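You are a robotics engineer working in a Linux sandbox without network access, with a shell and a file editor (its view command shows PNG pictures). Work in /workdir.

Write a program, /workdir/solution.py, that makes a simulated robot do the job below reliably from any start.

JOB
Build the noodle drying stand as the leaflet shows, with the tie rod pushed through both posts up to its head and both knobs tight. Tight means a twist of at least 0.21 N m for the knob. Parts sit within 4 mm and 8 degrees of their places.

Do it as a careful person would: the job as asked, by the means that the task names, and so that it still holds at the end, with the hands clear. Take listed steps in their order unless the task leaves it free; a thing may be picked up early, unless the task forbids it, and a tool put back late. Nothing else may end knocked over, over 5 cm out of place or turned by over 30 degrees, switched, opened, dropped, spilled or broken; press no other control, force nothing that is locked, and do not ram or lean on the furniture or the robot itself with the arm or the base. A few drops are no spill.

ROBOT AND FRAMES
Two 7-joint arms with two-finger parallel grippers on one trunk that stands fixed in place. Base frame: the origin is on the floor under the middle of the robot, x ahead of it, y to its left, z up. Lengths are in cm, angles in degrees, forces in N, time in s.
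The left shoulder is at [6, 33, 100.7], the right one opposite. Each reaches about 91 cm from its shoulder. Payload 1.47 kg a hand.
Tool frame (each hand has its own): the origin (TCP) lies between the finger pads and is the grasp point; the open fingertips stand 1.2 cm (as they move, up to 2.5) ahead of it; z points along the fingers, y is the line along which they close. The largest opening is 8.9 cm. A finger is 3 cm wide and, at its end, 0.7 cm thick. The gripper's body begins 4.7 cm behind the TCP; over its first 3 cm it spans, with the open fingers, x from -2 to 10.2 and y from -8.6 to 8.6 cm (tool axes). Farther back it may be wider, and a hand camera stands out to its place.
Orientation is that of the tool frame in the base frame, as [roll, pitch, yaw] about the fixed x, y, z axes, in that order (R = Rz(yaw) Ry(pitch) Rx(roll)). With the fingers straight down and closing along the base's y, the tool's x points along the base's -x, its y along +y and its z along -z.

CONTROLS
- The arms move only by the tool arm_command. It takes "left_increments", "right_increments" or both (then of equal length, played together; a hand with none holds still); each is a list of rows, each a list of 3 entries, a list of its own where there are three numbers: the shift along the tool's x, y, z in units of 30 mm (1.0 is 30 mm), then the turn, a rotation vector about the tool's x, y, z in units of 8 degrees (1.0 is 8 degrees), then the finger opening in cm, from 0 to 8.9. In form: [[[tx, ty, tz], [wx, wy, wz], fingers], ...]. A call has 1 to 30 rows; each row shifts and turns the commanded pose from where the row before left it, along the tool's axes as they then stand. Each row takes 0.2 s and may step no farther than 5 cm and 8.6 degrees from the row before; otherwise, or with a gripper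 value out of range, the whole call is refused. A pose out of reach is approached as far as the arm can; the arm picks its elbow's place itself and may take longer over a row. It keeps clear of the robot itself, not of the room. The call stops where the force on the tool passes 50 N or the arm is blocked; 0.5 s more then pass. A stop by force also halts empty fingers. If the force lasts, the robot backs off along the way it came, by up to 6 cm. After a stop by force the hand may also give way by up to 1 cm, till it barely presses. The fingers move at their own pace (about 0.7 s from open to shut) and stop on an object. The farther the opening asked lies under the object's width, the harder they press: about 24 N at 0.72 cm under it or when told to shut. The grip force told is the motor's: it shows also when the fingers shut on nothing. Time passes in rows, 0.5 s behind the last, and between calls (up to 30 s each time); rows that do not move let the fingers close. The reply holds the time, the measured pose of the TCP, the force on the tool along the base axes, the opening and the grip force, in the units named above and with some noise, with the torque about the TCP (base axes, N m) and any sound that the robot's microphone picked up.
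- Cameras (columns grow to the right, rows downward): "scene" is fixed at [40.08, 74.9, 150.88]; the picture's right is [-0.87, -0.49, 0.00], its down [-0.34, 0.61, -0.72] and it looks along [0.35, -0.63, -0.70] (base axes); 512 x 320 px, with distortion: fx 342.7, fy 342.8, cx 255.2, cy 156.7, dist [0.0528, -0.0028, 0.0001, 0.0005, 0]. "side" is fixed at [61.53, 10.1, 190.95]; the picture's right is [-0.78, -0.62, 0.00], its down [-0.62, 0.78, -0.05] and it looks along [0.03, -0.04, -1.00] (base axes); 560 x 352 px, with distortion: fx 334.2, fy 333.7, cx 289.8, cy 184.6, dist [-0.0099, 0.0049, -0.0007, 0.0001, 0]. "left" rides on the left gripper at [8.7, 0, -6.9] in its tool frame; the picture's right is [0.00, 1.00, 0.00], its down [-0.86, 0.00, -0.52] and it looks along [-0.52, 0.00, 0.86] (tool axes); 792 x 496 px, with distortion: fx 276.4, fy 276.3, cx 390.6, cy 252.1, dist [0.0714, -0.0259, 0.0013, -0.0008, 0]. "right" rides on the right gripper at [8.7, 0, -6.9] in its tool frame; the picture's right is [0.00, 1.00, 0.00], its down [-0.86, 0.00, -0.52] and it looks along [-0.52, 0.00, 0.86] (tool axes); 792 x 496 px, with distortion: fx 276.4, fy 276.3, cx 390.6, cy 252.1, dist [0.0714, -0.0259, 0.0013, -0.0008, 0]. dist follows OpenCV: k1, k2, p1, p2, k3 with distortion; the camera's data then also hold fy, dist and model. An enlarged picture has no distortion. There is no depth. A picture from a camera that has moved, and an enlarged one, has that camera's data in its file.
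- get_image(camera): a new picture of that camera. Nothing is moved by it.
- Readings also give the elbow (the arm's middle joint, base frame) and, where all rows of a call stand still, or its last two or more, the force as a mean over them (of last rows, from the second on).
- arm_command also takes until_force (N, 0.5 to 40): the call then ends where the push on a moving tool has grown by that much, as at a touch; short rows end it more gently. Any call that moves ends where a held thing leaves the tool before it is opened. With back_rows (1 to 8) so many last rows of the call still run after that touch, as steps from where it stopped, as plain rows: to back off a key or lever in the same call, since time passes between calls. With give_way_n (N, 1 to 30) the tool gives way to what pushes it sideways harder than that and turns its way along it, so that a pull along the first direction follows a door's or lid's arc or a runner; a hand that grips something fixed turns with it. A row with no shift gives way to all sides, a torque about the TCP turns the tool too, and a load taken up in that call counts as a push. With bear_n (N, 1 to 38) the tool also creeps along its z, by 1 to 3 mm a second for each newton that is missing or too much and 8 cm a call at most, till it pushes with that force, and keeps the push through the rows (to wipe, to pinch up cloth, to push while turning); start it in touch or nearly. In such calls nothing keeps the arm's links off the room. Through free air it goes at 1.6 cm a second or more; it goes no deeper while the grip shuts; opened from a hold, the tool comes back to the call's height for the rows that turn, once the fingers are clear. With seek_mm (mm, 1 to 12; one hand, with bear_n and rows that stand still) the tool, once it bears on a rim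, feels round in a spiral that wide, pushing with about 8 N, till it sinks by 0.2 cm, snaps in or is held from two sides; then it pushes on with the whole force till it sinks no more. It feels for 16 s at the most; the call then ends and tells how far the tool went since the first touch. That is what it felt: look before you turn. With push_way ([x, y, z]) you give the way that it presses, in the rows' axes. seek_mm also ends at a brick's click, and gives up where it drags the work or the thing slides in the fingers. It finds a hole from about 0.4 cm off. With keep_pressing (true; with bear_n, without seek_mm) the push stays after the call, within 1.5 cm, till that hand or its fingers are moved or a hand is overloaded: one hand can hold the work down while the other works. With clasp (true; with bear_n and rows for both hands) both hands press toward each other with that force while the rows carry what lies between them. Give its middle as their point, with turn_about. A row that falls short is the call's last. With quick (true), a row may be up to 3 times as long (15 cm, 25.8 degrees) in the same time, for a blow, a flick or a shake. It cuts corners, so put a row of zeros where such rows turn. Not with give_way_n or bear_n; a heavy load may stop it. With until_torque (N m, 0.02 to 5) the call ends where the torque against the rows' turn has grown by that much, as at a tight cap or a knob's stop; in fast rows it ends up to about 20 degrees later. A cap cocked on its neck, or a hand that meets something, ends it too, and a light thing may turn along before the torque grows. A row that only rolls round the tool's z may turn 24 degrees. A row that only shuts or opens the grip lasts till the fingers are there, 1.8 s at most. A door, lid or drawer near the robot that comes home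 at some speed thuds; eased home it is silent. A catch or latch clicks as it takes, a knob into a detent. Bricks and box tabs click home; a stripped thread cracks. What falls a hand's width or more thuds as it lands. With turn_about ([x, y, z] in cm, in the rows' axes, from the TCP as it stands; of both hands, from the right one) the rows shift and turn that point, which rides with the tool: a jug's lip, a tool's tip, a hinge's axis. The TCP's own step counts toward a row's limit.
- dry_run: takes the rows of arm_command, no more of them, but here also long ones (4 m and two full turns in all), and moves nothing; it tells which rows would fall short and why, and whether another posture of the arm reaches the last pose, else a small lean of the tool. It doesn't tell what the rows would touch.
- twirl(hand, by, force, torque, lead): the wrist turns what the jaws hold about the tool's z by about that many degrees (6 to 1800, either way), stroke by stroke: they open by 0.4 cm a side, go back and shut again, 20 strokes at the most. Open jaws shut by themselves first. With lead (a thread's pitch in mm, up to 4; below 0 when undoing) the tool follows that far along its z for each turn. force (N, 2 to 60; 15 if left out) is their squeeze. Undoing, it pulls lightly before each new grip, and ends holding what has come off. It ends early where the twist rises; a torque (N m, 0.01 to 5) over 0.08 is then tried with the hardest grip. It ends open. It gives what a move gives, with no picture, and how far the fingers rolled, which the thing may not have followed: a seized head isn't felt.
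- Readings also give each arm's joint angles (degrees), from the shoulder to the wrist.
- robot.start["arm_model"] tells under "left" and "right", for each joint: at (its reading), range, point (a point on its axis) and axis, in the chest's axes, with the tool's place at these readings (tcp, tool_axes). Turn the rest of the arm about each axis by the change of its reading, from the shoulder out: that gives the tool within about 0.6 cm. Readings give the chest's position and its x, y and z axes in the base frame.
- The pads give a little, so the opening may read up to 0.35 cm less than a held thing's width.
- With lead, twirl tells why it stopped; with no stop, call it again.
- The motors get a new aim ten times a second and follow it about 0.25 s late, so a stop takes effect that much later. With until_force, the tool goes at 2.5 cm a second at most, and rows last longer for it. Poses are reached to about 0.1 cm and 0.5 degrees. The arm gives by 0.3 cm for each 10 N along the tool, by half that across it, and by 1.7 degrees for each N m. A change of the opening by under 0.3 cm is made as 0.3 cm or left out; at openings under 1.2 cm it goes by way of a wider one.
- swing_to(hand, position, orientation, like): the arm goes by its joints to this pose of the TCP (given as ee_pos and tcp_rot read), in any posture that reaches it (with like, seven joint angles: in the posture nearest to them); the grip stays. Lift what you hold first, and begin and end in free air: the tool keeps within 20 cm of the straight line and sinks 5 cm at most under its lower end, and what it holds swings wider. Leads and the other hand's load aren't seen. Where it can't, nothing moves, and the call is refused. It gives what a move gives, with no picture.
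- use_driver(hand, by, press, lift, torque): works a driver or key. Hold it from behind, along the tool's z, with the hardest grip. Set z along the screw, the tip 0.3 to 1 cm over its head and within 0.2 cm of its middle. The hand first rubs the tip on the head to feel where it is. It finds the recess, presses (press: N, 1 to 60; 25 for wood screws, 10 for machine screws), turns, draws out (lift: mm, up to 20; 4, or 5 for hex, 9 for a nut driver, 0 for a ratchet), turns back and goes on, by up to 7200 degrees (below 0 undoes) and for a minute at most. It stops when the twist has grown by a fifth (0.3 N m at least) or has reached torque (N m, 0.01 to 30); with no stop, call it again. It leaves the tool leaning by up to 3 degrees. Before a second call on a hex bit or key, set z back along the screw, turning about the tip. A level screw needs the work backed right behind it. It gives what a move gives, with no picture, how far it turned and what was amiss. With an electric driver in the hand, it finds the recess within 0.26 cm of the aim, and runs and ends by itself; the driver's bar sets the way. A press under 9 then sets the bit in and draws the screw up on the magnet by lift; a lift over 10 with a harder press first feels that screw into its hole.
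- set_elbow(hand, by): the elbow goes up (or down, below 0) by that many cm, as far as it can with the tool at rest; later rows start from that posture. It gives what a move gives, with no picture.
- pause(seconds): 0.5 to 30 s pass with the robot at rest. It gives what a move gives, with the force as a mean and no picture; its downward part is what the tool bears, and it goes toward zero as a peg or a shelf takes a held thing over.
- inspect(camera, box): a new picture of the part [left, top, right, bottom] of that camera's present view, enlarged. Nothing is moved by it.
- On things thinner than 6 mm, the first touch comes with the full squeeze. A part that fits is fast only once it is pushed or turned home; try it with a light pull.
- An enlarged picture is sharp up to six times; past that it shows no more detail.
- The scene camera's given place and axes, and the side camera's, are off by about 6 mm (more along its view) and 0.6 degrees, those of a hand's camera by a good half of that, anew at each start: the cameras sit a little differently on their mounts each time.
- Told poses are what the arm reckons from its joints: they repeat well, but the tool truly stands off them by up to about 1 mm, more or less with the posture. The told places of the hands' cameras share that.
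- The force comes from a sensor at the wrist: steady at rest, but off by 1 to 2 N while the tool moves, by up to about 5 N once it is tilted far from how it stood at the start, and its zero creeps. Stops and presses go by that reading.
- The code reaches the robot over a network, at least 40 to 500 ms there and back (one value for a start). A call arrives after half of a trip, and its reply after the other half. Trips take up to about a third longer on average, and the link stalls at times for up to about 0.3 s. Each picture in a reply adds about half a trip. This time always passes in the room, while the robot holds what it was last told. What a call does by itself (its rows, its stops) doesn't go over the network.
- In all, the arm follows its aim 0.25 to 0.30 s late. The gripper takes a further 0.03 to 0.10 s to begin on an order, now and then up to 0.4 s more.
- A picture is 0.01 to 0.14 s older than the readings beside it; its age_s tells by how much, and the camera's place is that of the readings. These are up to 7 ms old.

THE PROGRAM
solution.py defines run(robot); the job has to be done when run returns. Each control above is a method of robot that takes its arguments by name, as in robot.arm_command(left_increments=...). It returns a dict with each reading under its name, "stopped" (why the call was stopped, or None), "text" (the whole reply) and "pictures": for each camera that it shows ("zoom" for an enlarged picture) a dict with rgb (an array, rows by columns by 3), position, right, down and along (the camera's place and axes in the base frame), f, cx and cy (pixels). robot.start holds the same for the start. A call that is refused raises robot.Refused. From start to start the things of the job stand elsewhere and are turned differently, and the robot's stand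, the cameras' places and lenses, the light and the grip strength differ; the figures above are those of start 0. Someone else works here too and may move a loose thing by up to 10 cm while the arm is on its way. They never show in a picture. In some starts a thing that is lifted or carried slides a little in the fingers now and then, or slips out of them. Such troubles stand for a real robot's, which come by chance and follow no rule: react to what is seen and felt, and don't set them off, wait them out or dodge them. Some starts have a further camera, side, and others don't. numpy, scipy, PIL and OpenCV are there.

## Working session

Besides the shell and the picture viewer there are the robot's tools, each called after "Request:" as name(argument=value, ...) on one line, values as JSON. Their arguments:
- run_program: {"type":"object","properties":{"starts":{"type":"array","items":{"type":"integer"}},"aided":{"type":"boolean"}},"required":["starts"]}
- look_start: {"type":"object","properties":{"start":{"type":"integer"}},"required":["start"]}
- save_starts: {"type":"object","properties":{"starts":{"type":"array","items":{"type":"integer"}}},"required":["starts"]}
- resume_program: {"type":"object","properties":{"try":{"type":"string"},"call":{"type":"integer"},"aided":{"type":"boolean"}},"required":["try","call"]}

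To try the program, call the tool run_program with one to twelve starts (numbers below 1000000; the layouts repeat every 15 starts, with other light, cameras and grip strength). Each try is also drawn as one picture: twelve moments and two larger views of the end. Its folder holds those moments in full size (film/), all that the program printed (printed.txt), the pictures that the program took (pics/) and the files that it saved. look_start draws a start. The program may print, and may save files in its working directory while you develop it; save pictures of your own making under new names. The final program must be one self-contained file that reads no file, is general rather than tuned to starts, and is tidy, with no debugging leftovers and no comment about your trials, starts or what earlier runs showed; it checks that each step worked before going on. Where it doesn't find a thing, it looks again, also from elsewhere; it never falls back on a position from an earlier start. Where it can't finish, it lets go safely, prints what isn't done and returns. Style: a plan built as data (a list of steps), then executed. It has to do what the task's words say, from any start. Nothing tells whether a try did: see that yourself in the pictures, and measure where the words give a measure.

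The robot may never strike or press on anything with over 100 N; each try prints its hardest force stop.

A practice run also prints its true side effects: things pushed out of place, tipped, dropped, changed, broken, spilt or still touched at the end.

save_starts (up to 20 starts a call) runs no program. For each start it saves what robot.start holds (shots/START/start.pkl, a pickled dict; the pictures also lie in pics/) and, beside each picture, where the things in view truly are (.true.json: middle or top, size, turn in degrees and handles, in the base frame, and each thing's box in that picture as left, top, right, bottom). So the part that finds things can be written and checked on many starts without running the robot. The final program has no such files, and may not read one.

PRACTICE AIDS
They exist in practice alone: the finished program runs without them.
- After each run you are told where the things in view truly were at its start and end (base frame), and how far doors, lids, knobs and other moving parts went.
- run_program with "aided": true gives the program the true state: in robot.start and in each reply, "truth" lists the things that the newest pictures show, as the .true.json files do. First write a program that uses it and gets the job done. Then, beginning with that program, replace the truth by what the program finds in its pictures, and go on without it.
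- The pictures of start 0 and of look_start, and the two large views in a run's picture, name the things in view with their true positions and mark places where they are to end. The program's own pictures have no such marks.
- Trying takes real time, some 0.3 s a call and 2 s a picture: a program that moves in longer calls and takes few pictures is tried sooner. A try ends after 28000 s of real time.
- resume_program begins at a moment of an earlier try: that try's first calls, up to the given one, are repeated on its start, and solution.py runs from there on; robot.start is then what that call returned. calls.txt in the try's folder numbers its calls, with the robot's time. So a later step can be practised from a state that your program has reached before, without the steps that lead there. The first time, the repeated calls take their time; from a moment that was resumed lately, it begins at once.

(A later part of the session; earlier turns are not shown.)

```bash
cd /workdir && wc -l src/*.py && cat src/10_geom.py src/20_models.py
```

```text
  104 src/10_geom.py
  190 src/20_models.py
  223 src/30_vision.py
  121 src/35_search.py
  163 src/40_motion.py
  246 src/50_job.py
  266 src/55_handling.py
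  200 src/60_steps.py
  181 src/65_knobs.py
   55 src/90_plan.py
 1749 total
"""Builds the noodle drying stand: pan, posts, tie rod, notched bars, knobs and drying rods.

Lengths are in cm, angles in degrees. A pose is a 4 x 4 matrix. The parts are found and measured
in the hand cameras' pictures by fitting models of their edges; every joint is made by feel.
"""
import collections
import contextlib
import functools
import itertools
import time

import cv2
import numpy as np
from numpy.linalg import inv
from scipy.linalg import block_diag
from scipy.ndimage import binary_erosion
from scipy.optimize import least_squares
from scipy.spatial.transform import Rotation

X, Y, Z = np.eye(3)


class Trouble(Exception):
    """A step did not go as planned; it may be tried again."""


class Slipped(Trouble):
    """The fingers have lost what they held."""


# ---------------------------------------------------------------- geometry

def unit(v):
    return np.asarray(v, float) / np.linalg.norm(v)


def rot(axis, degrees):
    return cv2.Rodrigues(unit(axis) * np.radians(float(degrees)))[0]


def rotvec(R):
    return Rotation.from_matrix(R[:3, :3]).as_rotvec(degrees=True)


def pose(p=(0, 0, 0), R=np.eye(3)):
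    T = np.eye(4)
    T[:3, :3], T[:3, 3] = R, p
    return T


def twist(d):
    """The pose that shifts by d[:3] and turns by the rotation vector d[3:]."""
    return pose(d[:3], Rotation.from_rotvec(d[3:], degrees=True).as_matrix())


def untwist(T):
    return np.concatenate([T[:3, 3], rotvec(T)])


def apply(T, points):
    return np.asarray(points, float) @ T[:3, :3].T + T[:3, 3]


def shifted(T, by):
    return pose(by) @ T


def between(a, b, share):
    """The pose that far along the straight way from a to b."""
    return pose(a[:3, 3] + share * (b[:3, 3] - a[:3, 3]),
                a[:3, :3] @ Rotation.from_rotvec(share * rotvec(inv(a) @ b), degrees=True).as_matrix())


def about(point, R):
    """The motion that turns by R about the point."""
    return pose(point - R @ point, R)


def apart(a, b):
    """The angle between two orientations."""
    return np.linalg.norm(rotvec(a[:3, :3].T @ b[:3, :3]))


def nudges(frame, shifts=(0, 0, 0), turns=(0, 0, 0), step=0.4):
    """The motions on a grid that reaches so far along and about the frame's axes."""
    ticks = [np.linspace(-reach, reach, 2 * round(reach / size) + 1)
             for reaches, size in ((shifts, step), (turns, 3.75 * step)) for reach in reaches]
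    back = inv(frame)
    return (frame @ twist(d) @ back for d in itertools.product(*ticks))


def heading(v):
    return np.degrees(np.arctan2(v[1], v[0]))


def angle_between(a, b):
    return np.degrees(np.arccos(np.clip(unit(a) @ unit(b), -1, 1)))


def turn_onto(a, b):
    """The smallest rotation that takes direction a to direction b."""
    axis = np.cross(a, b)
    return np.eye(3) if np.linalg.norm(axis) < 1e-9 else rot(axis, angle_between(a, b))


# ---------------------------------------------------------------- the kit

class Shape:
    """A solid made of boxes (x0, x1, y0, y1, z0, z1) and of cylinders (radius, z0, z1) round z.

    trusted tells which edge points are matched to pictures. A rod's first cylinder is its shaft. spots are dark
    places that tell which way round it lies: the point, its normal, a lighter point, and their least log contrast.
    """

    def __init__(self, boxes=(), cylinders=(), spacing=0.3, shiny=False, trusted=None, rod=False, spots=()):
        b = np.array(boxes, float).reshape(-1, 3, 2)
        self.low, self.high = b.min(2), b.max(2)
        self.cylinders, self.spacing, self.shiny, self.trusted = list(cylinders), spacing, shiny, trusted
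        self.rod, self.spots = rod, [np.array(column) for column in zip(*spots)]
        self.bounds = np.vstack([self.low, self.high] + [[(-r, -r, z0), (r, r, z1)] for r, z0, z1 in cylinders])
        self.creases = self._creases()
        self.points = np.vstack([self.creases[:, :3]] + [
            [[radius * x, radius * y, z] for z in self._steps(z0, z1) for x, y in ((1, 0), (0, 1), (-1, 0), (0, -1))]
            for radius, z0, z1 in self.cylinders])

    def contains(self, P, grow=0.0):
        inside = ((P > self.bounds.min(0) - grow) & (P < self.bounds.max(0) + grow)).all(1)
        if inside.any():
            P = P[inside]
            found = ((P[:, None] > self.low - grow) & (P[:, None] < self.high + grow)).all(2).any(1)
            for radius, z0, z1 in self.cylinders:
                found |= (np.hypot(P[:, 0], P[:, 1]) < radius + grow) & (P[:, 2] > z0 - grow) & (P[:, 2] < z1 + grow)
            inside[inside] = found
        return inside

    def _steps(self, a, b):
        n = max(1, int(abs(b - a) / self.spacing))
        return a + (b - a) * (np.arange(n) + 0.5) / n

    def _creases(self):
        """Rows of point, tangent, the two faces' normals, and 1 for an outer edge or 0 for an inner."""
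        rows, axes = [np.zeros((0, 13))], np.eye(3)
        for low, high in zip(self.low, self.high):
            for k, si, sj in np.ndindex(3, 2, 2):
                i, j = (k + 1) % 3, (k + 2) % 3
                along = self._steps(low[k], high[k])
                P = np.zeros((len(along), 3))
                P[:, k], P[:, i], P[:, j] = along, (low, high)[si][i], (low, high)[sj][j]
                a, b = axes[i] * (2 * si - 1), axes[j] * (2 * sj - 1)
                on_a, on_b, across = (self.contains(P + 0.005 * d) for d in (a - b, b - a, a + b))
                for keep, n1, n2, outer in ((~on_a & ~on_b & ~across, a, b, 1),
                                            (on_b & across & ~on_a, a, -b, 0),
                                            (on_a & across & ~on_b, -a, b, 0)):
                    rows.append(np.c_[P[keep], np.tile(np.r_[axes[k], n1, n2, outer], (keep.sum(), 1))])
        for radius, z0, z1 in self.cylinders:
            t = self._steps(0, 2 * np.pi * radius) / radius
            out, one = np.c_[np.cos(t), np.sin(t), 0 * t], np.ones((len(t), 1))
            for z, face in ((z0, -Z), (z1, Z)):
                if not any(r > radius and a - 0.01 < z < b + 0.01 for r, a, b in self.cylinders):
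                    rows.append(np.c_[out * radius + z * Z, np.cross(Z, out), out, one * face, one])
        return np.vstack(rows)

    def outline(self, eye):
        """Points and tangents of the edges that face the eye, and each one's outward direction
        (zero where the edge is no silhouette)."""
        c = self.creases
        sight = eye - c[:, :3]
        sight /= np.linalg.norm(sight, axis=1, keepdims=True)
        facing = np.sort(np.c_[(sight * c[:, 6:9]).sum(1), (sight * c[:, 9:12]).sum(1)], axis=1)
        outer = c[:, 12] > 0
        rim = outer & (facing[:, 0] <= 0) & (facing[:, 1] > 0)
        keep = (rim | (facing[:, 0] > np.where(outer, 0.2, 0.0))) & (not self.rod)
        rows = [np.c_[c[:, :6], (c[:, 6:9] + c[:, 9:12]) * rim[:, None]][keep]]
        distance = np.hypot(eye[0], eye[1])
        for radius, z0, z1 in self.cylinders:
            for side in (-1, 1) if distance > 1.5 * radius else ():
                t = np.arctan2(eye[1], eye[0]) + side * np.arccos(radius / distance)
                out, z = np.array([np.cos(t), np.sin(t), 0]), self._steps(z0, z1)
                rows.append(np.c_[out * radius + z[:, None] * Z, np.tile(np.r_[Z, out], (len(z), 1))])
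        rows = np.vstack(rows)
        if self.trusted:
            rows = rows[self.trusted(rows[:, :3]) & rows[:, 6:].any(1)]
        return rows[:, :3], rows[:, 3:6], rows[:, 6:]

    def hides(self, eye, P, grow):
        """Whether the solid, grown by that much, lies between the eye and each point."""
        d = P - eye
        d[np.abs(d) < 1e-9] = 1e-9
        t0, t1 = (self.low - grow - eye) / d[:, None], (self.high + grow - eye) / d[:, None]
        enter, leave = np.minimum(t0, t1).max(2), np.maximum(t0, t1).min(2)
        hidden = (np.maximum(enter, 0) < np.minimum(leave, 1)).any(1)
        for radius, z0, z1 in self.cylinders:
            a, b = (d[:, :2] ** 2).sum(1), d[:, :2] @ eye[:2]
            root = np.sqrt(np.maximum(b * b - a * (eye[:2] @ eye[:2] - (radius + grow) ** 2), 0))
            ends = np.sort(np.c_[z0 - grow - eye[2], z1 + grow - eye[2]] / d[:, 2:], axis=1)
            hidden |= (np.maximum((-b - root) / a, ends[:, 0]).clip(0)
                       < np.minimum((-b + root) / a, ends[:, 1]).clip(None, 1))
        return hidden


def mirrored(boxes, axis):
    """The boxes and their mirror images across the plane normal to that axis."""
    sign = np.ones(6)
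    sign[2 * axis:2 * axis + 2] = -1
    return list(boxes) + [tuple(sign * b) for b in boxes]


# Board: origin in the middle of its top, y along it.
BOARD_THICK, SOCKET_Y, SOCKET_DEPTH, SOCKET, CLEAT_HIGH = 2.84, 12.98, 1.92, 1.165, 0.58
BOARD = Shape(mirrored([(SOCKET, 7.48, -15.98, 15.98, -2.7, 0), (5.18, 5.73, -2.98, 2.98, 0, CLEAT_HIGH)], 0)
              + mirrored([(-SOCKET, SOCKET, SOCKET_Y + SOCKET, 15.98, -2.7, 0),
                          (1.02, 3.98, 9.69, 10.23, 0, CLEAT_HIGH), (-3.98, -1.02, 9.69, 10.23, 0, CLEAT_HIGH)], 1)
              + [(-SOCKET, SOCKET, SOCKET - SOCKET_Y, SOCKET_Y - SOCKET, -2.7, 0)], spacing=0.4)

# Pan: origin under the middle of its floor, y along it. Only the straight parts of its rim are matched.
PAN_X, PAN_Y, PAN_HIGH, PAN_WALL = 5.03, 9.52, 2.15, 0.12
PAN = Shape(mirrored([(PAN_X - PAN_WALL, PAN_X, 1.2 - PAN_Y, PAN_Y - 1.2, 0, PAN_HIGH)], 0)
            + mirrored([(1.2 - PAN_X, PAN_X - 1.2, PAN_Y - PAN_WALL, PAN_Y, 0, PAN_HIGH)], 1)
            + [(PAN_WALL - PAN_X, PAN_X - PAN_WALL, PAN_WALL - PAN_Y, PAN_Y - PAN_WALL, 0, PAN_HIGH - 0.3)], shiny=True,
            trusted=lambda P: (P[:, 2] > PAN_HIGH - 0.01) & (np.abs(P[:, :2]) > [PAN_X - 0.01, PAN_Y - 0.01]).any(1))

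# Post: origin in the middle of its foot, z toward the stud, y along the cross hole.
POST_HALF, HOLE_Z, HOLE, SHOULDER_Z, TENON_Z, STUD_Z = 1.095, 9.48, 0.675, 18.97, 20.66, 22.37
POST = Shape(mirrored([(HOLE, POST_HALF, -POST_HALF, POST_HALF, HOLE_Z - HOLE, HOLE_Z + HOLE)], 0)
             + [(-0.9, 0.9, -0.9, 0.9, 0, 0.19),
                (-POST_HALF, POST_HALF, -POST_HALF, POST_HALF, 0.19, HOLE_Z - HOLE),
                (-POST_HALF, POST_HALF, -POST_HALF, POST_HALF, HOLE_Z + HOLE, SHOULDER_Z),
                (-0.595, 0.595, -0.595, 0.595, SHOULDER_Z, TENON_Z)], [(0.28, TENON_Z, STUD_Z)], spacing=0.25,
             spots=[((x, side * POST_HALF, HOLE_Z + z), side * Y, (x, side * POST_HALF, HOLE_Z + 5 * z), 0.2)
                    for side in (-1, 1) for x in (-0.3, 0.3) for z in (-0.3, 0.3)])

# Notched bar: origin in the middle of its underside, x along it.
BAR_LONG, BAR_HALF, BAR_HIGH, NOTCH_FLOOR, MORTISE, NOTCHES = 22.76, 1.195, 1.98, 0.98, 0.64, (3.6, 6.6, 9.6)
BAR = Shape(mirrored([(x0, x1, -BAR_HALF, BAR_HALF, z0, z1) for x0, x1, z0, z1 in (
    (MORTISE, BAR_LONG / 2, 0, NOTCH_FLOOR), (MORTISE, 2.9, NOTCH_FLOOR, BAR_HIGH),
    (4.3, 5.9, NOTCH_FLOOR, 1.75), (4.44, 5.76, 1.75, BAR_HIGH),
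    (7.3, 8.9, NOTCH_FLOOR, 1.75), (7.44, 8.76, 1.75, BAR_HIGH),
    (10.3, BAR_LONG / 2, NOTCH_FLOOR, 1.75), (10.44, BAR_LONG / 2, 1.75, BAR_HIGH))], 0)
    + mirrored([(-MORTISE, MORTISE, MORTISE, BAR_HALF, 0, BAR_HIGH)], 1), spacing=0.25)

# Tie rod: origin under its head, z toward the tip.
TIE_LONG, TIE_RADIUS, HEAD_LONG, HEAD_RADIUS = 29.15, 0.595, 1.97, 1.085
TIE = Shape(cylinders=[(TIE_RADIUS, 0, TIE_LONG - 0.25), (0.42, TIE_LONG - 0.25, TIE_LONG),
                       (HEAD_RADIUS, -HEAD_LONG, 0)], spacing=0.25, shiny=True, rod=True,
            spots=[(HEAD_RADIUS * out - HEAD_LONG / 2 * Z, out, TIE_RADIUS * out + 3 * Z, 0.5)
                   for out in (X, Y, -X, -Y)])
HEAD = Shape(cylinders=[(HEAD_RADIUS, -HEAD_LONG, 0)], spacing=0.15, shiny=True)

# Knob: origin in the middle of its underside.
KNOB_HIGH, KNOB_RADIUS, NECK_HIGH = 2.2, 1.48, 0.8
KNOB = Shape(cylinders=[(1.03, 0, NECK_HIGH), (KNOB_RADIUS, NECK_HIGH, 1.97), (1.27, 1.97, KNOB_HIGH)], spacing=0.15)

# Drying rod, without its rounded ends: origin in its middle, z along it.
ROD_LONG, ROD_RADIUS = 31.74, 0.597
ROD = Shape(cylinders=[(ROD_RADIUS, -ROD_LONG / 2, ROD_LONG / 2)], spacing=0.25, rod=True)


def fingertip(gap):
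    """How far the fingertips stand ahead of the TCP: they swing on 5.5 cm links."""
    return np.sqrt(5.5 ** 2 - (gap / 2 - 0.9) ** 2) - 3.0


@functools.lru_cache(None)
def gripper(gap):
    """Boxes round the fingers, their links, the gripper's body and the wrist, in the tool frame."""
    tip, y = fingertip(gap), gap / 2
    return Shape(mirrored([(-1.5, 1.5, y, y + 0.7, tip - 2, tip), (-1.5, 1.5, y, y + 1.3, -6, tip - 0.9),
                           (-1.6, 1.6, y, y + 2.2, -6, tip - 4.2), (-1.2, 1.2, y, y + 3.5, -6, tip - 5.2),
                           (-1.2, 1.2, y, y + 4.8, -9.3, tip - 6.2)], 1)
                 + [(-2.6, 2.6, -5, 5, -8, -4.7), (-3.7, 3.7, -5.1, 5.1, -16.5, -8),
                    (-5.9, -3, -2.5, 2.5, -12.8, -8.2), (-4.3, 4.3, -5.3, 5.3, -29, -16.5)], spacing=1.0)


CAMERA = Shape([(7, 10.7, -1.4, 1.4, -10.5, -6.6), (3.5, 8, -0.7, 0.7, -13.6, -9)], spacing=1.0)
EYE = np.array([8.7, 0, -6.9])


def touch(a, T_a, b, T_b, margin):
    """Whether two shapes at these poses come nearer to each other than the margin."""
    T = inv(T_a) @ T_b
    return a.contains(apply(T, b.points), margin).any() or b.contains(apply(inv(T), a.points), margin).any()


class Part:
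    """A thing and its pose: in the base frame, or in the tool frame of the hand that holds it."""

    def __init__(self, name, shape, T):
        self.name, self.shape, self.T = name, shape, T
        self.hand = self.gap = None     # while it is held
        self.key = self.seat = None     # once it has a place in the stand

    def pose_in(self, view):
        return view.tools[self.hand.side] @ self.T if self.hand else self.T
```

```bash
cd /workdir && cat src/30_vision.py
```

```text
# ---------------------------------------------------------------- pictures

WOOD_WARMTH, TABLE_WARMTH = 0.65, -0.4      # log(red / blue); metal has none


class Mount:
    """How a hand camera truly sits, relative to its told pose, and its colour cast."""

    def __init__(self):
        self.T, self.margin, self.cast = np.eye(4), 0.6, 0.0


class View:
    """One picture with its camera, and where both grippers were when it was taken."""

    def __init__(self, picture, mount, tools, gaps):
        self.rgb = np.asarray(picture["rgb"], np.float32)
        axes = Rotation.from_matrix(np.c_[picture["right"], picture["down"], picture["along"]])
        self.told, self.mount = pose(picture["position"], axes.as_matrix()), mount
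        self.T = np.eye(4)
        self.focal = np.array([picture["f"], picture.get("fy", picture["f"])])
        self.centre = np.array([picture["cx"], picture["cy"]])
        self.dist = list(picture.get("dist", [0] * 5))
        self.tools, self.grippers = tools, {side: gripper(round(gap, 1)) for side, gap in gaps.items()}
        self.size = np.array(self.rgb.shape[1::-1])
        grey = self.rgb.mean(2, keepdims=True)
        self.contrast = {shiny: cv2.GaussianBlur(light * grey + hue * (self.rgb - grey), (0, 0), 0.6)
                         for shiny, light, hue in ((False, 1.0, 1.5), (True, 0.3, 2.5))}
        smooth = cv2.GaussianBlur(self.rgb, (0, 0), 0.8) + 4
        self.warmth, self.brightness = np.log(smooth[..., 0] / smooth[..., 2]), np.log(smooth.mean(2))

    @property
    def camera(self):
        return self.told @ self.mount.T @ self.T

    def pixels(self, C):
        """Pixels of points given in the camera's frame; far outside the picture if not in view."""
        depth = np.maximum(C[..., 2], 1e-3)
        x, y = (C[..., 0] / depth).clip(-9, 9), (C[..., 1] / depth).clip(-9, 9)
        k1, k2, p1, p2, k3 = self.dist
        r2 = x * x + y * y
        gain = 1 + r2 * (k1 + r2 * (k2 + r2 * k3))
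        uv = np.stack([x * gain + 2 * p1 * x * y + p2 * (r2 + 2 * x * x),
                       y * gain + 2 * p2 * x * y + p1 * (r2 + 2 * y * y)], -1) * self.focal + self.centre
        return np.where((r2 < 2.4)[..., None], uv, -1e3)

    def project(self, P):
        return self.pixels(apply(inv(self.camera), P))

    def grain(self, P):
        """The least offset in pixels that means something at these points: one pixel, or more from close up."""
        return np.maximum(0.06 * self.focal[0] / np.maximum(apply(inv(self.camera), P)[..., 2], 2), 1)

    def shows(self, P, others=(), margin=-0.03):
        """Which points lie in the picture, hidden neither by a gripper nor by one of the other parts."""
        uv, eye = self.project(P), self.camera[:3, 3]
        seen = ((uv > 4) & (uv < self.size - 5)).all(1)
        solids = [(self.tools[side], shape, self.mount.margin) for side, shape in self.grippers.items()]
        solids += [(part.pose_in(self), part.shape, margin) for part in others]
        for T, shape, grow in solids:
            if seen.any():
                seen[seen] = ~shape.hides(apply(inv(T), eye), apply(inv(T), P[seen]), grow)
        return seen

    def sample(self, image, uv):
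        uv = uv.astype(np.float32)
        return cv2.remap(image, uv[..., 0], uv[..., 1], cv2.INTER_CUBIC, borderMode=cv2.BORDER_REPLICATE)


class Edges:
    """The visible edge points of a part in a view, each matched to a colour step in the picture."""

    def __init__(self, view, part, scene, reach):
        self.view, self.part = view, part
        T = part.pose_in(view)
        P, tangent, outward = part.shape.outline(apply(inv(T), view.camera[:3, 3]))
        seen = view.shows(apply(T, P), [p for p in scene if p is not part] + [part])
        P, tangent, outward = P[seen], tangent[seen], outward[seen]
        uv = view.project(apply(T, P))
        along = (view.project(apply(T, P + 0.01 * tangent)) - uv) / 0.01
        length = np.linalg.norm(along, axis=1)
        long_enough = length * part.shape.spacing > 0.6
        self.P, uv, outward = P[long_enough], uv[long_enough], outward[long_enough]
        grain = view.grain(apply(T, self.P))[:, None]
        along = along[long_enough] / length[long_enough, None] * grain
        across = along[:, ::-1] * [1, -1]
        self.normal = across / grain ** 2
        self.weight = np.minimum(length[long_enough] * part.shape.spacing / 3, 1)
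        self.target, self.found = uv, np.zeros(len(uv), bool)
        if len(uv):
            side = np.sign(((view.project(apply(T, self.P + 0.01 * outward)) - uv) * self.normal).sum(1).round(6))
            self._match(uv, along, across, side, reach)

    def _match(self, uv, along, across, side, reach):
        steps = np.arange(-reach - 1.5, reach + 1.6, 0.5)
        line = uv[:, None] + steps[:, None] * across[:, None]
        image = self.view.contrast[self.part.shape.shiny]
        profile = sum(self.view.sample(image, line + k * along[:, None]) for k in (-1, 0, 1)) / 3
        slope = np.linalg.norm(profile[:, 2:] - profile[:, :-2], axis=2)
        before, here, after = slope[:, :-2], slope[:, 1:-1], slope[:, 2:]
        offsets = steps[2:-2]
        merit = np.where((here >= before) & (here > after), here, 0) * np.exp(-(offsets / reach) ** 2)
        inside = self.view.sample(self.view.warmth, line[:, 2:-2] - 2 * (side[:, None] * across)[:, None])
        inside -= self.view.mount.cast
        merit *= (side[:, None] == 0) | ((inside > TABLE_WARMTH / 2)
                                         & ((inside < WOOD_WARMTH / 2) | (not self.part.shape.shiny)))
        rows, best = np.arange(len(uv)), merit.argmax(1)
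        a, b, c = before[rows, best], here[rows, best], after[rows, best]
        offset = offsets[best] + 0.25 * (a - c) / np.minimum(a - 2 * b + c, -1e-6)
        self.found = (merit[rows, best] > 0) & (b > 4)
        self.target = uv + np.where(self.found, offset, 0)[:, None] * across
        self.weight = self.weight * self.found * np.minimum(b / 15, 1)

    def linearise(self):
        """Each point's distance from its match in grains, and how that changes with the part's
        and with the camera's twist."""
        T = inv(self.view.camera) @ self.part.pose_in(self.view)
        C = apply(T, self.P)
        uv = self.view.pixels(C)
        g = np.stack([((self.view.pixels(C + 1e-4 * e) - uv) * self.normal).sum(1) / 1e-4 for e in (X, Y, Z)], 1)
        g, per_degree = g.clip(-1e3, 1e3), np.pi / 180
        by_part = np.c_[g @ T[:3, :3], np.cross(self.P, g @ T[:3, :3]) * per_degree]
        return ((uv - self.target) * self.normal).sum(1), by_part, -np.c_[g, np.cross(C, g) * per_degree]

    def hits(self):
        return self.found & (np.abs(self.linearise()[0]) < 1.0)


def doubt(shift, turn, frame=np.eye(4)):
    """The weight matrix for a pose that is uncertain by so much along and about the axes of that frame."""
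    R, p = inv(frame)[:3, :3], inv(frame)[:3, 3]
    to_frame = np.block([[R, np.radians(np.cross(p, R.T).T)], [np.zeros((3, 3)), R]])
    spreads = np.maximum(np.r_[shift * np.ones(3), turn * np.ones(3)], 1e-3)
    return to_frame.T @ np.diag(spreads ** -2.0) @ to_frame


def fit(pairs, unknowns, scene, reaches=(6, 4, 2.5, 2)):
    """Adjusts the unknowns until the parts' edges lie on those in the pictures.

    pairs are (view, part). unknowns maps a part, mount or view to the doubt about its pose.
    Returns the share of edge points that match, and their number.
    """
    slot = {thing: slice(6 * i, 6 * i + 6) for i, thing in enumerate(unknowns)}
    first = {thing: thing.T.copy() for thing in unknowns}
    prior = block_diag(*unknowns.values())
    for reach in reaches:
        matched = [Edges(view, part, scene, reach) for view, part in pairs]
        for cutoff in (1.5 * reach, reach, 0.7 * reach, 0.7 * reach):
            H, b = prior.copy(), -prior @ np.concatenate([untwist(inv(first[thing]) @ thing.T) for thing in unknowns])
            for edges in matched:
                r, by_part, by_camera = edges.linearise()
                J = np.zeros((len(r), len(b)))
                for thing, block in ((edges.part, by_part), (edges.view, by_camera), (edges.view.mount, by_camera)):
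                    if thing in slot:
                        J[:, slot[thing]] = block
                w = edges.weight * np.maximum(1 - (r / cutoff) ** 2, 0) ** 2
                H += J.T @ (J * w[:, None])
                b -= J.T @ (r * w)
            step = np.linalg.solve(H, b)
            for thing in unknowns:
                thing.T = thing.T @ twist(step[slot[thing]])
    hits = np.concatenate([edges.hits() for edges in matched])
    return hits.sum() / max(len(hits), 1), int(hits.sum())


def end_shift(rod, views, scene, reach=3.0):
    """How far along its axis a rod lies off its pose. Its ends are where the shaft's even shading first breaks."""
    radius, *ends = rod.shape.cylinders[0]
    step, others = 0.04, [part for part in scene if part is not rod]
    shifts = np.arange(-reach - 1, reach + 1, step)
    evidence = -0.08 * np.abs(shifts) - 99.0 * (np.abs(shifts) > reach)
    for view, (end, outward) in itertools.product(views, zip(ends, (-1, 1))):
        T = rod.pose_in(view)
        eye = apply(inv(T), view.camera[:3, 3])
        if rod.shape.contains(np.array([[radius + 0.1, 0, end + outward]]))[0] and (eye[2] - end) * outward > 0:
            continue        # a head hides this end
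        t = np.arctan2(eye[1], eye[0]) + np.radians([-50, -25, 0, 25, 50])
        P = apply(T, radius * np.c_[np.cos(t), np.sin(t), 0 * t] + (end + shifts)[:, None, None] * Z)
        seen = view.shows(P.reshape(-1, 3), others, 0.3).reshape(P.shape[:2]).sum(1) > 3
        if seen.sum() < 20:
            continue
        uv = view.project(P)
        density = np.median(np.linalg.norm(np.diff(uv, axis=0), axis=2)[seen[1:]] / view.grain(P)[1:][seen[1:]])
        grain = int(np.clip(round(1 / density), 1, 10))
        colour = view.sample(view.contrast[False], uv)
        jump = np.median(np.linalg.norm(np.roll(colour, grain, 0) - np.roll(colour, -grain, 0), axis=2), axis=1)
        jump = np.log((jump + 15) / (2 * np.median(jump[seen]) + 15)).clip(0) * binary_erosion(seen, None, 2 * grain)
        inner = np.maximum.accumulate(np.r_[np.zeros(3 * grain), jump[::outward]])[:len(jump)][::outward]
        evidence += (jump - inner) * min(1, 4 / grain)
    return shifts[evidence.argmax()] if evidence.max() > 0.12 else 0.0


def spots_seen(part, views, scene):
    """Whether the pictures show the part's dark spots where its pose has them: from -1 for no to 1 for yes."""
    votes, weights = 0.0, 0.5
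    for view in views if part.shape.spots else ():
        T, others = part.pose_in(view), [other for other in scene if other is not part]
        dark, normal, light, contrast = part.shape.spots
        sight = apply(inv(T), view.camera[:3, 3]) - dark
        facing = (sight * normal).sum(1) / np.linalg.norm(sight, axis=1)
        dark, light = apply(T, dark), apply(T, light)
        weight = (facing - 0.3).clip(0) * view.shows(dark, others) * view.shows(light, others)
        here, beside = view.sample(view.brightness, view.project(np.array([dark, light])))
        votes += weight @ ((beside - here) / contrast - 1).clip(-1, 1)
        weights += weight.sum()
    return votes / weights


def likeliest(part, motions, views, scene, most=4):
    """Of the poses to which the motions take a part, those in which its outline best divides its colour from others."""
    guesses = np.array(list(motions)) @ part.T
    scores = np.zeros(len(guesses))
    for view in views:
        T, warmth = part.pose_in(view), view.warmth - view.mount.cast
        likeness = (2 - np.abs(warmth) / 0.14 if part.shape.shiny else warmth / 0.2 - 1).clip(0, 1).astype(np.float32)
        P, _, outward = part.shape.outline(apply(inv(T), view.camera[:3, 3]))
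        rim = outward.any(1) & view.shows(apply(T, P), [other for other in scene if other is not part])
        frames = T @ inv(part.T) @ guesses
        for side in (-1, 1) if rim.any() else ():
            points = (P + 0.3 * side * outward)[rim][::2] @ frames[:, :3, :3].swapaxes(1, 2) + frames[:, None, :3, 3]
            scores -= side * view.sample(likeness, view.project(points)).sum(1)
    return list(guesses[np.argsort(-scores)[:most]])
```

```bash
cd /workdir && cat src/35_search.py src/40_motion.py
```

```text
# ---------------------------------------------------------------- finding parts

AREA, CELL = np.array([[51.0, -66.0], [100.0, 66.0]]), 0.25


class Kind:
    """A kind of part: its colour, and the box (length, width, height) that it about fills.

    spine is that box's pose in the part's frame. rolls and flips are the turns about the box's length and about
    its height after which the part looks different. lift is how high it lies over the table, in its holder.
    """

    def __init__(self, name, shape, colour, size, spine, rolls=(0,), flips=(0,), lift=0.0):
        self.name, self.shape, self.colour, self.spine = name, shape, colour, spine
        self.length, self.width, self.height = size
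        self.rolls, self.flips, self.lift = rolls, flips, lift

    def breadth(self, roll):
        return self.height if roll % 180 == 90 else self.width

    def rests(self):
        """The poses in which the part can lie on a table at the origin, along x; the plain one first."""
        return [pose((self.lift + self.breadth(roll + 90) / 2) * Z, rot(Z, flip) @ rot(X, roll)) @ inv(self.spine)
                for roll in self.rolls for flip in self.flips]

    def twins(self, T):
        """The poses in which the part fills the same box as at T."""
        return [T @ self.spine @ pose(R=rot(Z, flip) @ rot(X, roll)) @ inv(self.spine)
                for roll in self.rolls for flip in self.flips]

    def doubt(self, T):
        """Rods lie in holders, so that their height and slope are open too."""
        lift, tilt = (0.15, 0.5) if self.lift else (0.05, 0)
        return doubt([1, 1, lift], [tilt, tilt, 3], pose(R=T[:3, :3].T))


ALONG_Y, ALONG_Z = rot(Z, -90), rot(Y, -90)
KINDS = {kind.name: kind for kind in (
    Kind("board", BOARD, "wood", (32, 15, BOARD_THICK), pose(-BOARD_THICK / 2 * Z, ALONG_Y)),
    Kind("pan", PAN, "metal", (2 * PAN_Y, 2 * PAN_X, PAN_HIGH), pose(PAN_HIGH / 2 * Z, ALONG_Y)),
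    Kind("post", POST, "wood", (19.6, 2 * POST_HALF, 2 * POST_HALF), pose(9.8 * Z, ALONG_Z), (0, 90), (0, 180)),
    Kind("tie rod", TIE, "metal", (TIE_LONG, 2 * TIE_RADIUS, 2 * TIE_RADIUS), pose(TIE_LONG / 2 * Z, ALONG_Z),
         flips=(0, 180), lift=1.2),
    Kind("bar", BAR, "dark", (BAR_LONG, 2 * BAR_HALF, BAR_HIGH), pose(BAR_HIGH / 2 * Z), (0, 90, 180, 270)),
    Kind("knob", KNOB, "red", (2 * KNOB_RADIUS, 2 * KNOB_RADIUS, KNOB_HIGH), pose(KNOB_HIGH / 2 * Z)),
    Kind("rod", ROD, "wood", (ROD_LONG, 2 * ROD_RADIUS, 2 * ROD_RADIUS), pose(R=ALONG_Z), lift=1.2))}


def colour_map(views, colour, height, standing):
    """How far each cell of the table, at that height, has the colour; and which cells are seen."""
    cells = np.stack(np.meshgrid(*(np.arange(a, b, CELL) for a, b in AREA.T), [height], indexing="ij"), -1)[:, :, 0]
    total, weight = np.zeros(cells.shape[:2]), np.zeros(cells.shape[:2])
    for view in views:
        coarse = cells[::3, ::3]
        seen = view.shows(coarse.reshape(-1, 3), standing).reshape(coarse.shape[:2])
        seen = np.kron(seen, np.ones((3, 3), bool))[:len(cells), :cells.shape[1]]
        if seen.sum() < 100:
            continue
        c = np.log(view.sample(view.rgb, view.project(cells)).clip(0) + 4)
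        c = np.stack([c[..., 0] - c[..., 2], c[..., 0] - c[..., 1], c.mean(2)], -1)
        table = c[seen][c[seen][:, 0] < np.percentile(c[seen][:, 0], 40)]
        warm, red, bright = np.moveaxis(c - np.median(table, axis=0), -1, 0)
        margins = {"wood": (warm - 0.6, bright + 0.2, 0.72 - red), "dark": (warm - 0.45, -0.05 - bright, 0.85 - red),
                   "red": (red - 0.72,), "metal": (warm - 0.2, 0.65 - warm, bright + 0.2)}[colour]
        sight = view.camera[:3, 3] - cells
        steep = seen * (sight[..., 2] / np.linalg.norm(sight, axis=2)) ** 12
        total += steep * (0.5 + 5 * np.min(margins, axis=0)).clip(0, 1)
        weight += steep
    return (total / np.maximum(weight, 1e-12)).astype(np.float32), weight > 0


def patches(kind, views, table, standing, most):
    """Poses on the table of the best patches that have the kind's colour and outline."""
    shade, seen = colour_map(views, kind.colour, table + kind.lift + 0.8 * kind.height, standing)
    n = int((np.hypot(kind.length, kind.width) / 2 + 2) / CELL)
    u, v = np.mgrid[-n:n + 1, -n:n + 1] * CELL
    yaws, scores = np.arange(-90, 90, 2 if kind.length > 5 else 90), []
    for c, s in zip(np.cos(np.radians(yaws)), np.sin(np.radians(yaws))):
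        end, side = np.abs(u * c + v * s) - kind.length / 2, np.abs(v * c - u * s) - kind.width / 2
        inside, flanks, ends = (end < 0) & (side < 0), (end < 0) & (side > 0.3) & (side < 1.3), \
            (side < 0) & (end > 0.3) & (end < 1.8)
        kernel = inside / inside.sum() - 0.8 * flanks / flanks.sum() - 0.2 * ends / ends.sum()
        scores.append(cv2.filter2D(np.where(seen, shade, 0.25).astype(np.float32), -1, kernel.astype(np.float32),
                                   borderType=cv2.BORDER_CONSTANT))
    best, yaw = np.max(scores, axis=0), yaws[np.argmax(scores, axis=0)]
    x, y = np.indices(best.shape) * CELL + AREA[0][:, None, None]
    found = []
    while len(found) < most and best.max() > 0.4:
        at = np.unravel_index(best.argmax(), best.shape)
        T = pose([x[at], y[at], table], rot(Z, yaw[at]))
        u, v = ((x - x[at]) * T[0, k] + (y - y[at]) * T[1, k] for k in (0, 1))
        best[(np.abs(u) < kind.length * 0.8) & (np.abs(v) < kind.width / 2 + 1)] = 0
        found.append(T)
    return found


def best_fit(part, guesses, doubt_at, views, scene):
    """Fits the part from each guessed pose and keeps the best. Returns the share and number of matches."""
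    results = []
    for guess in guesses:
        part.T = guess
        share, count = fit([(view, part) for view in views], {part: doubt_at(guess)}, scene)
        if part.shape.rod:
            part.T = part.T @ pose(end_shift(part, views, scene) * Z)
        merit = share * count / (count + 20) + 0.2 * spots_seen(part, views, scene)
        results.append((merit, share, count, part.T))
    _, share, count, part.T = max(results, key=lambda result: result[0])
    return share, count


def find(kind, views, table, scene, most):
    """Up to that many parts of the kind that lie on the table and are not in the scene yet, the surest first."""
    found = []
    for patch in patches(kind, views, table, scene, most + 2):
        part = Part(kind.name, kind.shape, patch)
        share, count = best_fit(part, [patch @ rest for rest in kind.rests()], kind.doubt, views, scene)
        if share > 0.5 and count > 40:
            found.append((share, part))
    return [part for _, part in sorted(found, key=lambda item: -item[0])[:most]]


# ---------------------------------------------------------------- the arms

PLAIN_POSTURE, JOINT_EASE = np.array([0, 10, 0, 100, 0, 45, 0]), np.array([350, 240, 120, 200, 180, 140, 180])


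def facing(yaw, lean=0.0):
    """Tool orientation: fingers down, camera toward yaw, then the fingers leant that way too."""
    return rot(Z, yaw) @ rot(Y, -lean) @ np.diag([1.0, -1.0, -1.0])


class Arm:
    """An arm's joints and lengths."""

    def __init__(self, model, chest):
        self.points, self.axes, self.zero = np.add(model["point"], chest), model["axis"], np.array(model["at"])
        self.tool = pose(np.add(model["tcp"], chest), np.transpose(model["tool_axes"]))
        self.low, self.high = np.transpose(model["range"]) + [[22], [-22]]
        self.low[5] = -45       # bent back farther, the camera would meet the forearm
        self.shoulder, elbow, wrist = self.points[[0, 3, 4]]
        self.length = np.linalg.norm(elbow - self.shoulder) + np.linalg.norm(wrist - elbow)
        self.wrist = apply(inv(self.tool), wrist)

    def reaches(self, T, spare=1.0):
        """Whether the arm has that much length to spare at the pose, with the wrist not wound up."""
        d = T[:3, 3] + self.wrist[2] * T[:3, 2] - self.shoulder
        length = np.hypot(d @ T[:3, 2], np.linalg.norm(np.cross(d, T[:3, 2])) - np.hypot(*self.wrist[:2]))
        return length < self.length - spare and (apart(T, facing(heading(d), 45)) < 140 or T[2, 2] < -0.9)

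    def tool_at(self, joints):
        T = np.eye(4)
        for point, axis, turn in zip(self.points, self.axes, joints - self.zero):
            T = T @ about(point, rot(axis, turn))
        return T @ self.tool

    def posture(self, first, last):
        """Joint angles for the first pose from which the last is reached with the elbow up and every joint
        far from its ends; and whether both poses can be had that way."""
        def solve(goal, seed):
            def misfit(joints):
                return np.r_[untwist(inv(goal) @ self.tool_at(joints)), (joints - PLAIN_POSTURE) / JOINT_EASE]
            return least_squares(misfit, seed, bounds=(self.low, self.high), ftol=1e-3, x_scale=30)

        turn = -np.sign(self.shoulder[1]) * heading(last[:3, 3] - self.shoulder)
        ends = [solve(last, [turn, 20, 0, 100, roll, 50, -roll]) for roll in (0, 110, -110)]
        start, end = min(((solve(first, end.x), end) for end in ends), key=lambda pair: pair[0].cost + pair[1].cost)
        return start.x, np.abs(np.r_[start.fun[:6], end.fun[:6]]).max() < 0.2


class Hand:
    """One arm with its gripper and camera."""

    def __init__(self, rig, side):
        self.rig, self.side, self.sign = rig, side, 1 if side == "left" else -1
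        self.mount, self.opening, self.load, self.trail = Mount(), 8.9, None, []
        self.arm = Arm(rig.robot.start["arm_model"][side], rig.robot.start["chest position"])

    def read(self, reply):
        R = Rotation.from_euler("xyz", reply[self.side + "_tcp_rot"], degrees=True).as_matrix()
        self.T = pose(reply[self.side + "_ee_pos"], R)
        self.force, self.torque, self.joints = (np.array(reply[self.side + key], float)
                                                for key in ("_ft_force", "_wrist_torque", "_joint angles"))
        self.gap = reply[self.side + "_finger_gap"]

    def miss(self, goal):
        return np.linalg.norm(self.T[:3, 3] - goal[:3, 3])

    def rows(self, goals, step, turn):
        rows, here = [], self.command
        for goal in goals:
            shift, spin = goal[:3, 3] - here[:3, 3], rotvec(inv(here) @ goal)
            n = int(max(np.linalg.norm(shift) / step, np.linalg.norm(spin) / turn)) + 1
            rows += [[(shift @ between(here, goal, i / n)[:3, :3] / n / 3).tolist(), (spin / n / 8).tolist(),
                      self.opening] for i in range(n)]
            here = goal
        return rows

    def arrive(self, goal):
        """Reckons the commanded pose: the servo's small errors are averaged, larger ones made up for at once."""
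        near = self.miss(goal) < 0.2 and apart(self.T, goal) < 1
        self.command = between(goal, self.T, 0.25) if near else self.T

    def play(self, rows, **options):
        """Runs the rows; returns why they were stopped, if they were."""
        way = [self.command]
        for shift, spin, _ in rows:
            way.append(way[-1] @ twist(np.r_[np.multiply(shift, 3), np.multiply(spin, 8)]))
        stopped = self.rig.call("arm_command", **{self.side + "_increments": rows}, **options)["stopped"]
        if stopped:
            fine = [between(a, b, share / 8) for a, b in zip(way, way[1:]) for share in range(8)] + way[-1:]
            last = int(np.argmin([self.miss(T) + apart(self.T, T) / 10 for T in fine]))
            way = fine[:last:8] + [fine[last]]
        self.trail += way[1:]
        self.arrive(way[-1])
        if self.load and ("left the tool" in (stopped or "") or self.gap < self.load.gap - 0.25):
            raise Slipped(f"the {self.load.name} slipped out of the fingers")
        return stopped

    def go(self, *goals, step=4.0, turn=8.0, within=0.4):
        """Moves straight through the poses; any stop on the way is trouble."""
        for _ in range(3):
            rows = self.rows(goals, step, turn)
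            for first in range(0, len(rows), 30):
                stopped = self.play(rows[first:first + 30])
                if stopped:
                    raise Trouble(f"the {self.side} hand was stopped: {stopped}")
            goals = goals[-1:]
            if not within < self.miss(goals[0]) < 3:
                break
        if self.miss(goals[0]) > 1.0:
            raise Trouble(f"the {self.side} hand could not get to {goals[0][:3, 3].round(1)}")

    def feel(self, goal, force, step=0.25):
        """Moves slowly toward the pose until the push has grown by that force; tells whether it did."""
        step = max(step, self.miss(goal) / 28)
        return bool(self.play(self.rows([goal], step, 2.0), until_force=force))

    def still(self, rows=1):
        return [[[0, 0, 0], [0, 0, 0], self.opening]] * rows

    def grip(self, opening):
        self.opening = float(np.clip(opening, 0, 8.9))
        self.play(self.still())

    def swing(self, goal, next_goal):
        """Goes by the joints to a pose in free air, in a posture that suits the pose to come."""
        like = self.arm.posture(goal, next_goal)[0].tolist()
        try:
            self.rig.call("swing_to", hand=self.side, position=goal[:3, 3].tolist(), like=like,
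                          orientation=Rotation.from_matrix(goal[:3, :3]).as_euler("xyz", degrees=True).tolist())
            self.arrive(goal)
        except Trouble:
            self.go(goal)


class Rig:
    """The robot's two hands, kept up to date with every reply."""

    def __init__(self, robot):
        self.robot, self.moved = robot, False
        self.left, self.right = self.hands = [Hand(self, side) for side in ("left", "right")]
        for hand in self.hands:
            hand.read(robot.start)
            hand.command = hand.T

    def call(self, name, **arguments):
        if self.moved and name == "get_image":
            time.sleep(0.6)     # a picture is older than its readings, so the arms have to be at rest
        self.moved = name != "get_image"
        try:
            reply = getattr(self.robot, name)(**arguments)
        except self.robot.Refused as refusal:
            raise Trouble(f"{name} was refused: {refusal}")
        if "left_ee_pos" in reply:
            for hand in self.hands:
                hand.read(reply)
        return reply

    def view(self, hand, picture):
        return View(picture, hand.mount, {h.side: h.T for h in self.hands}, {h.side: h.gap for h in self.hands})

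    def look(self, hand):
        return self.view(hand, self.call("get_image", camera=hand.side)["pictures"][hand.side])
```

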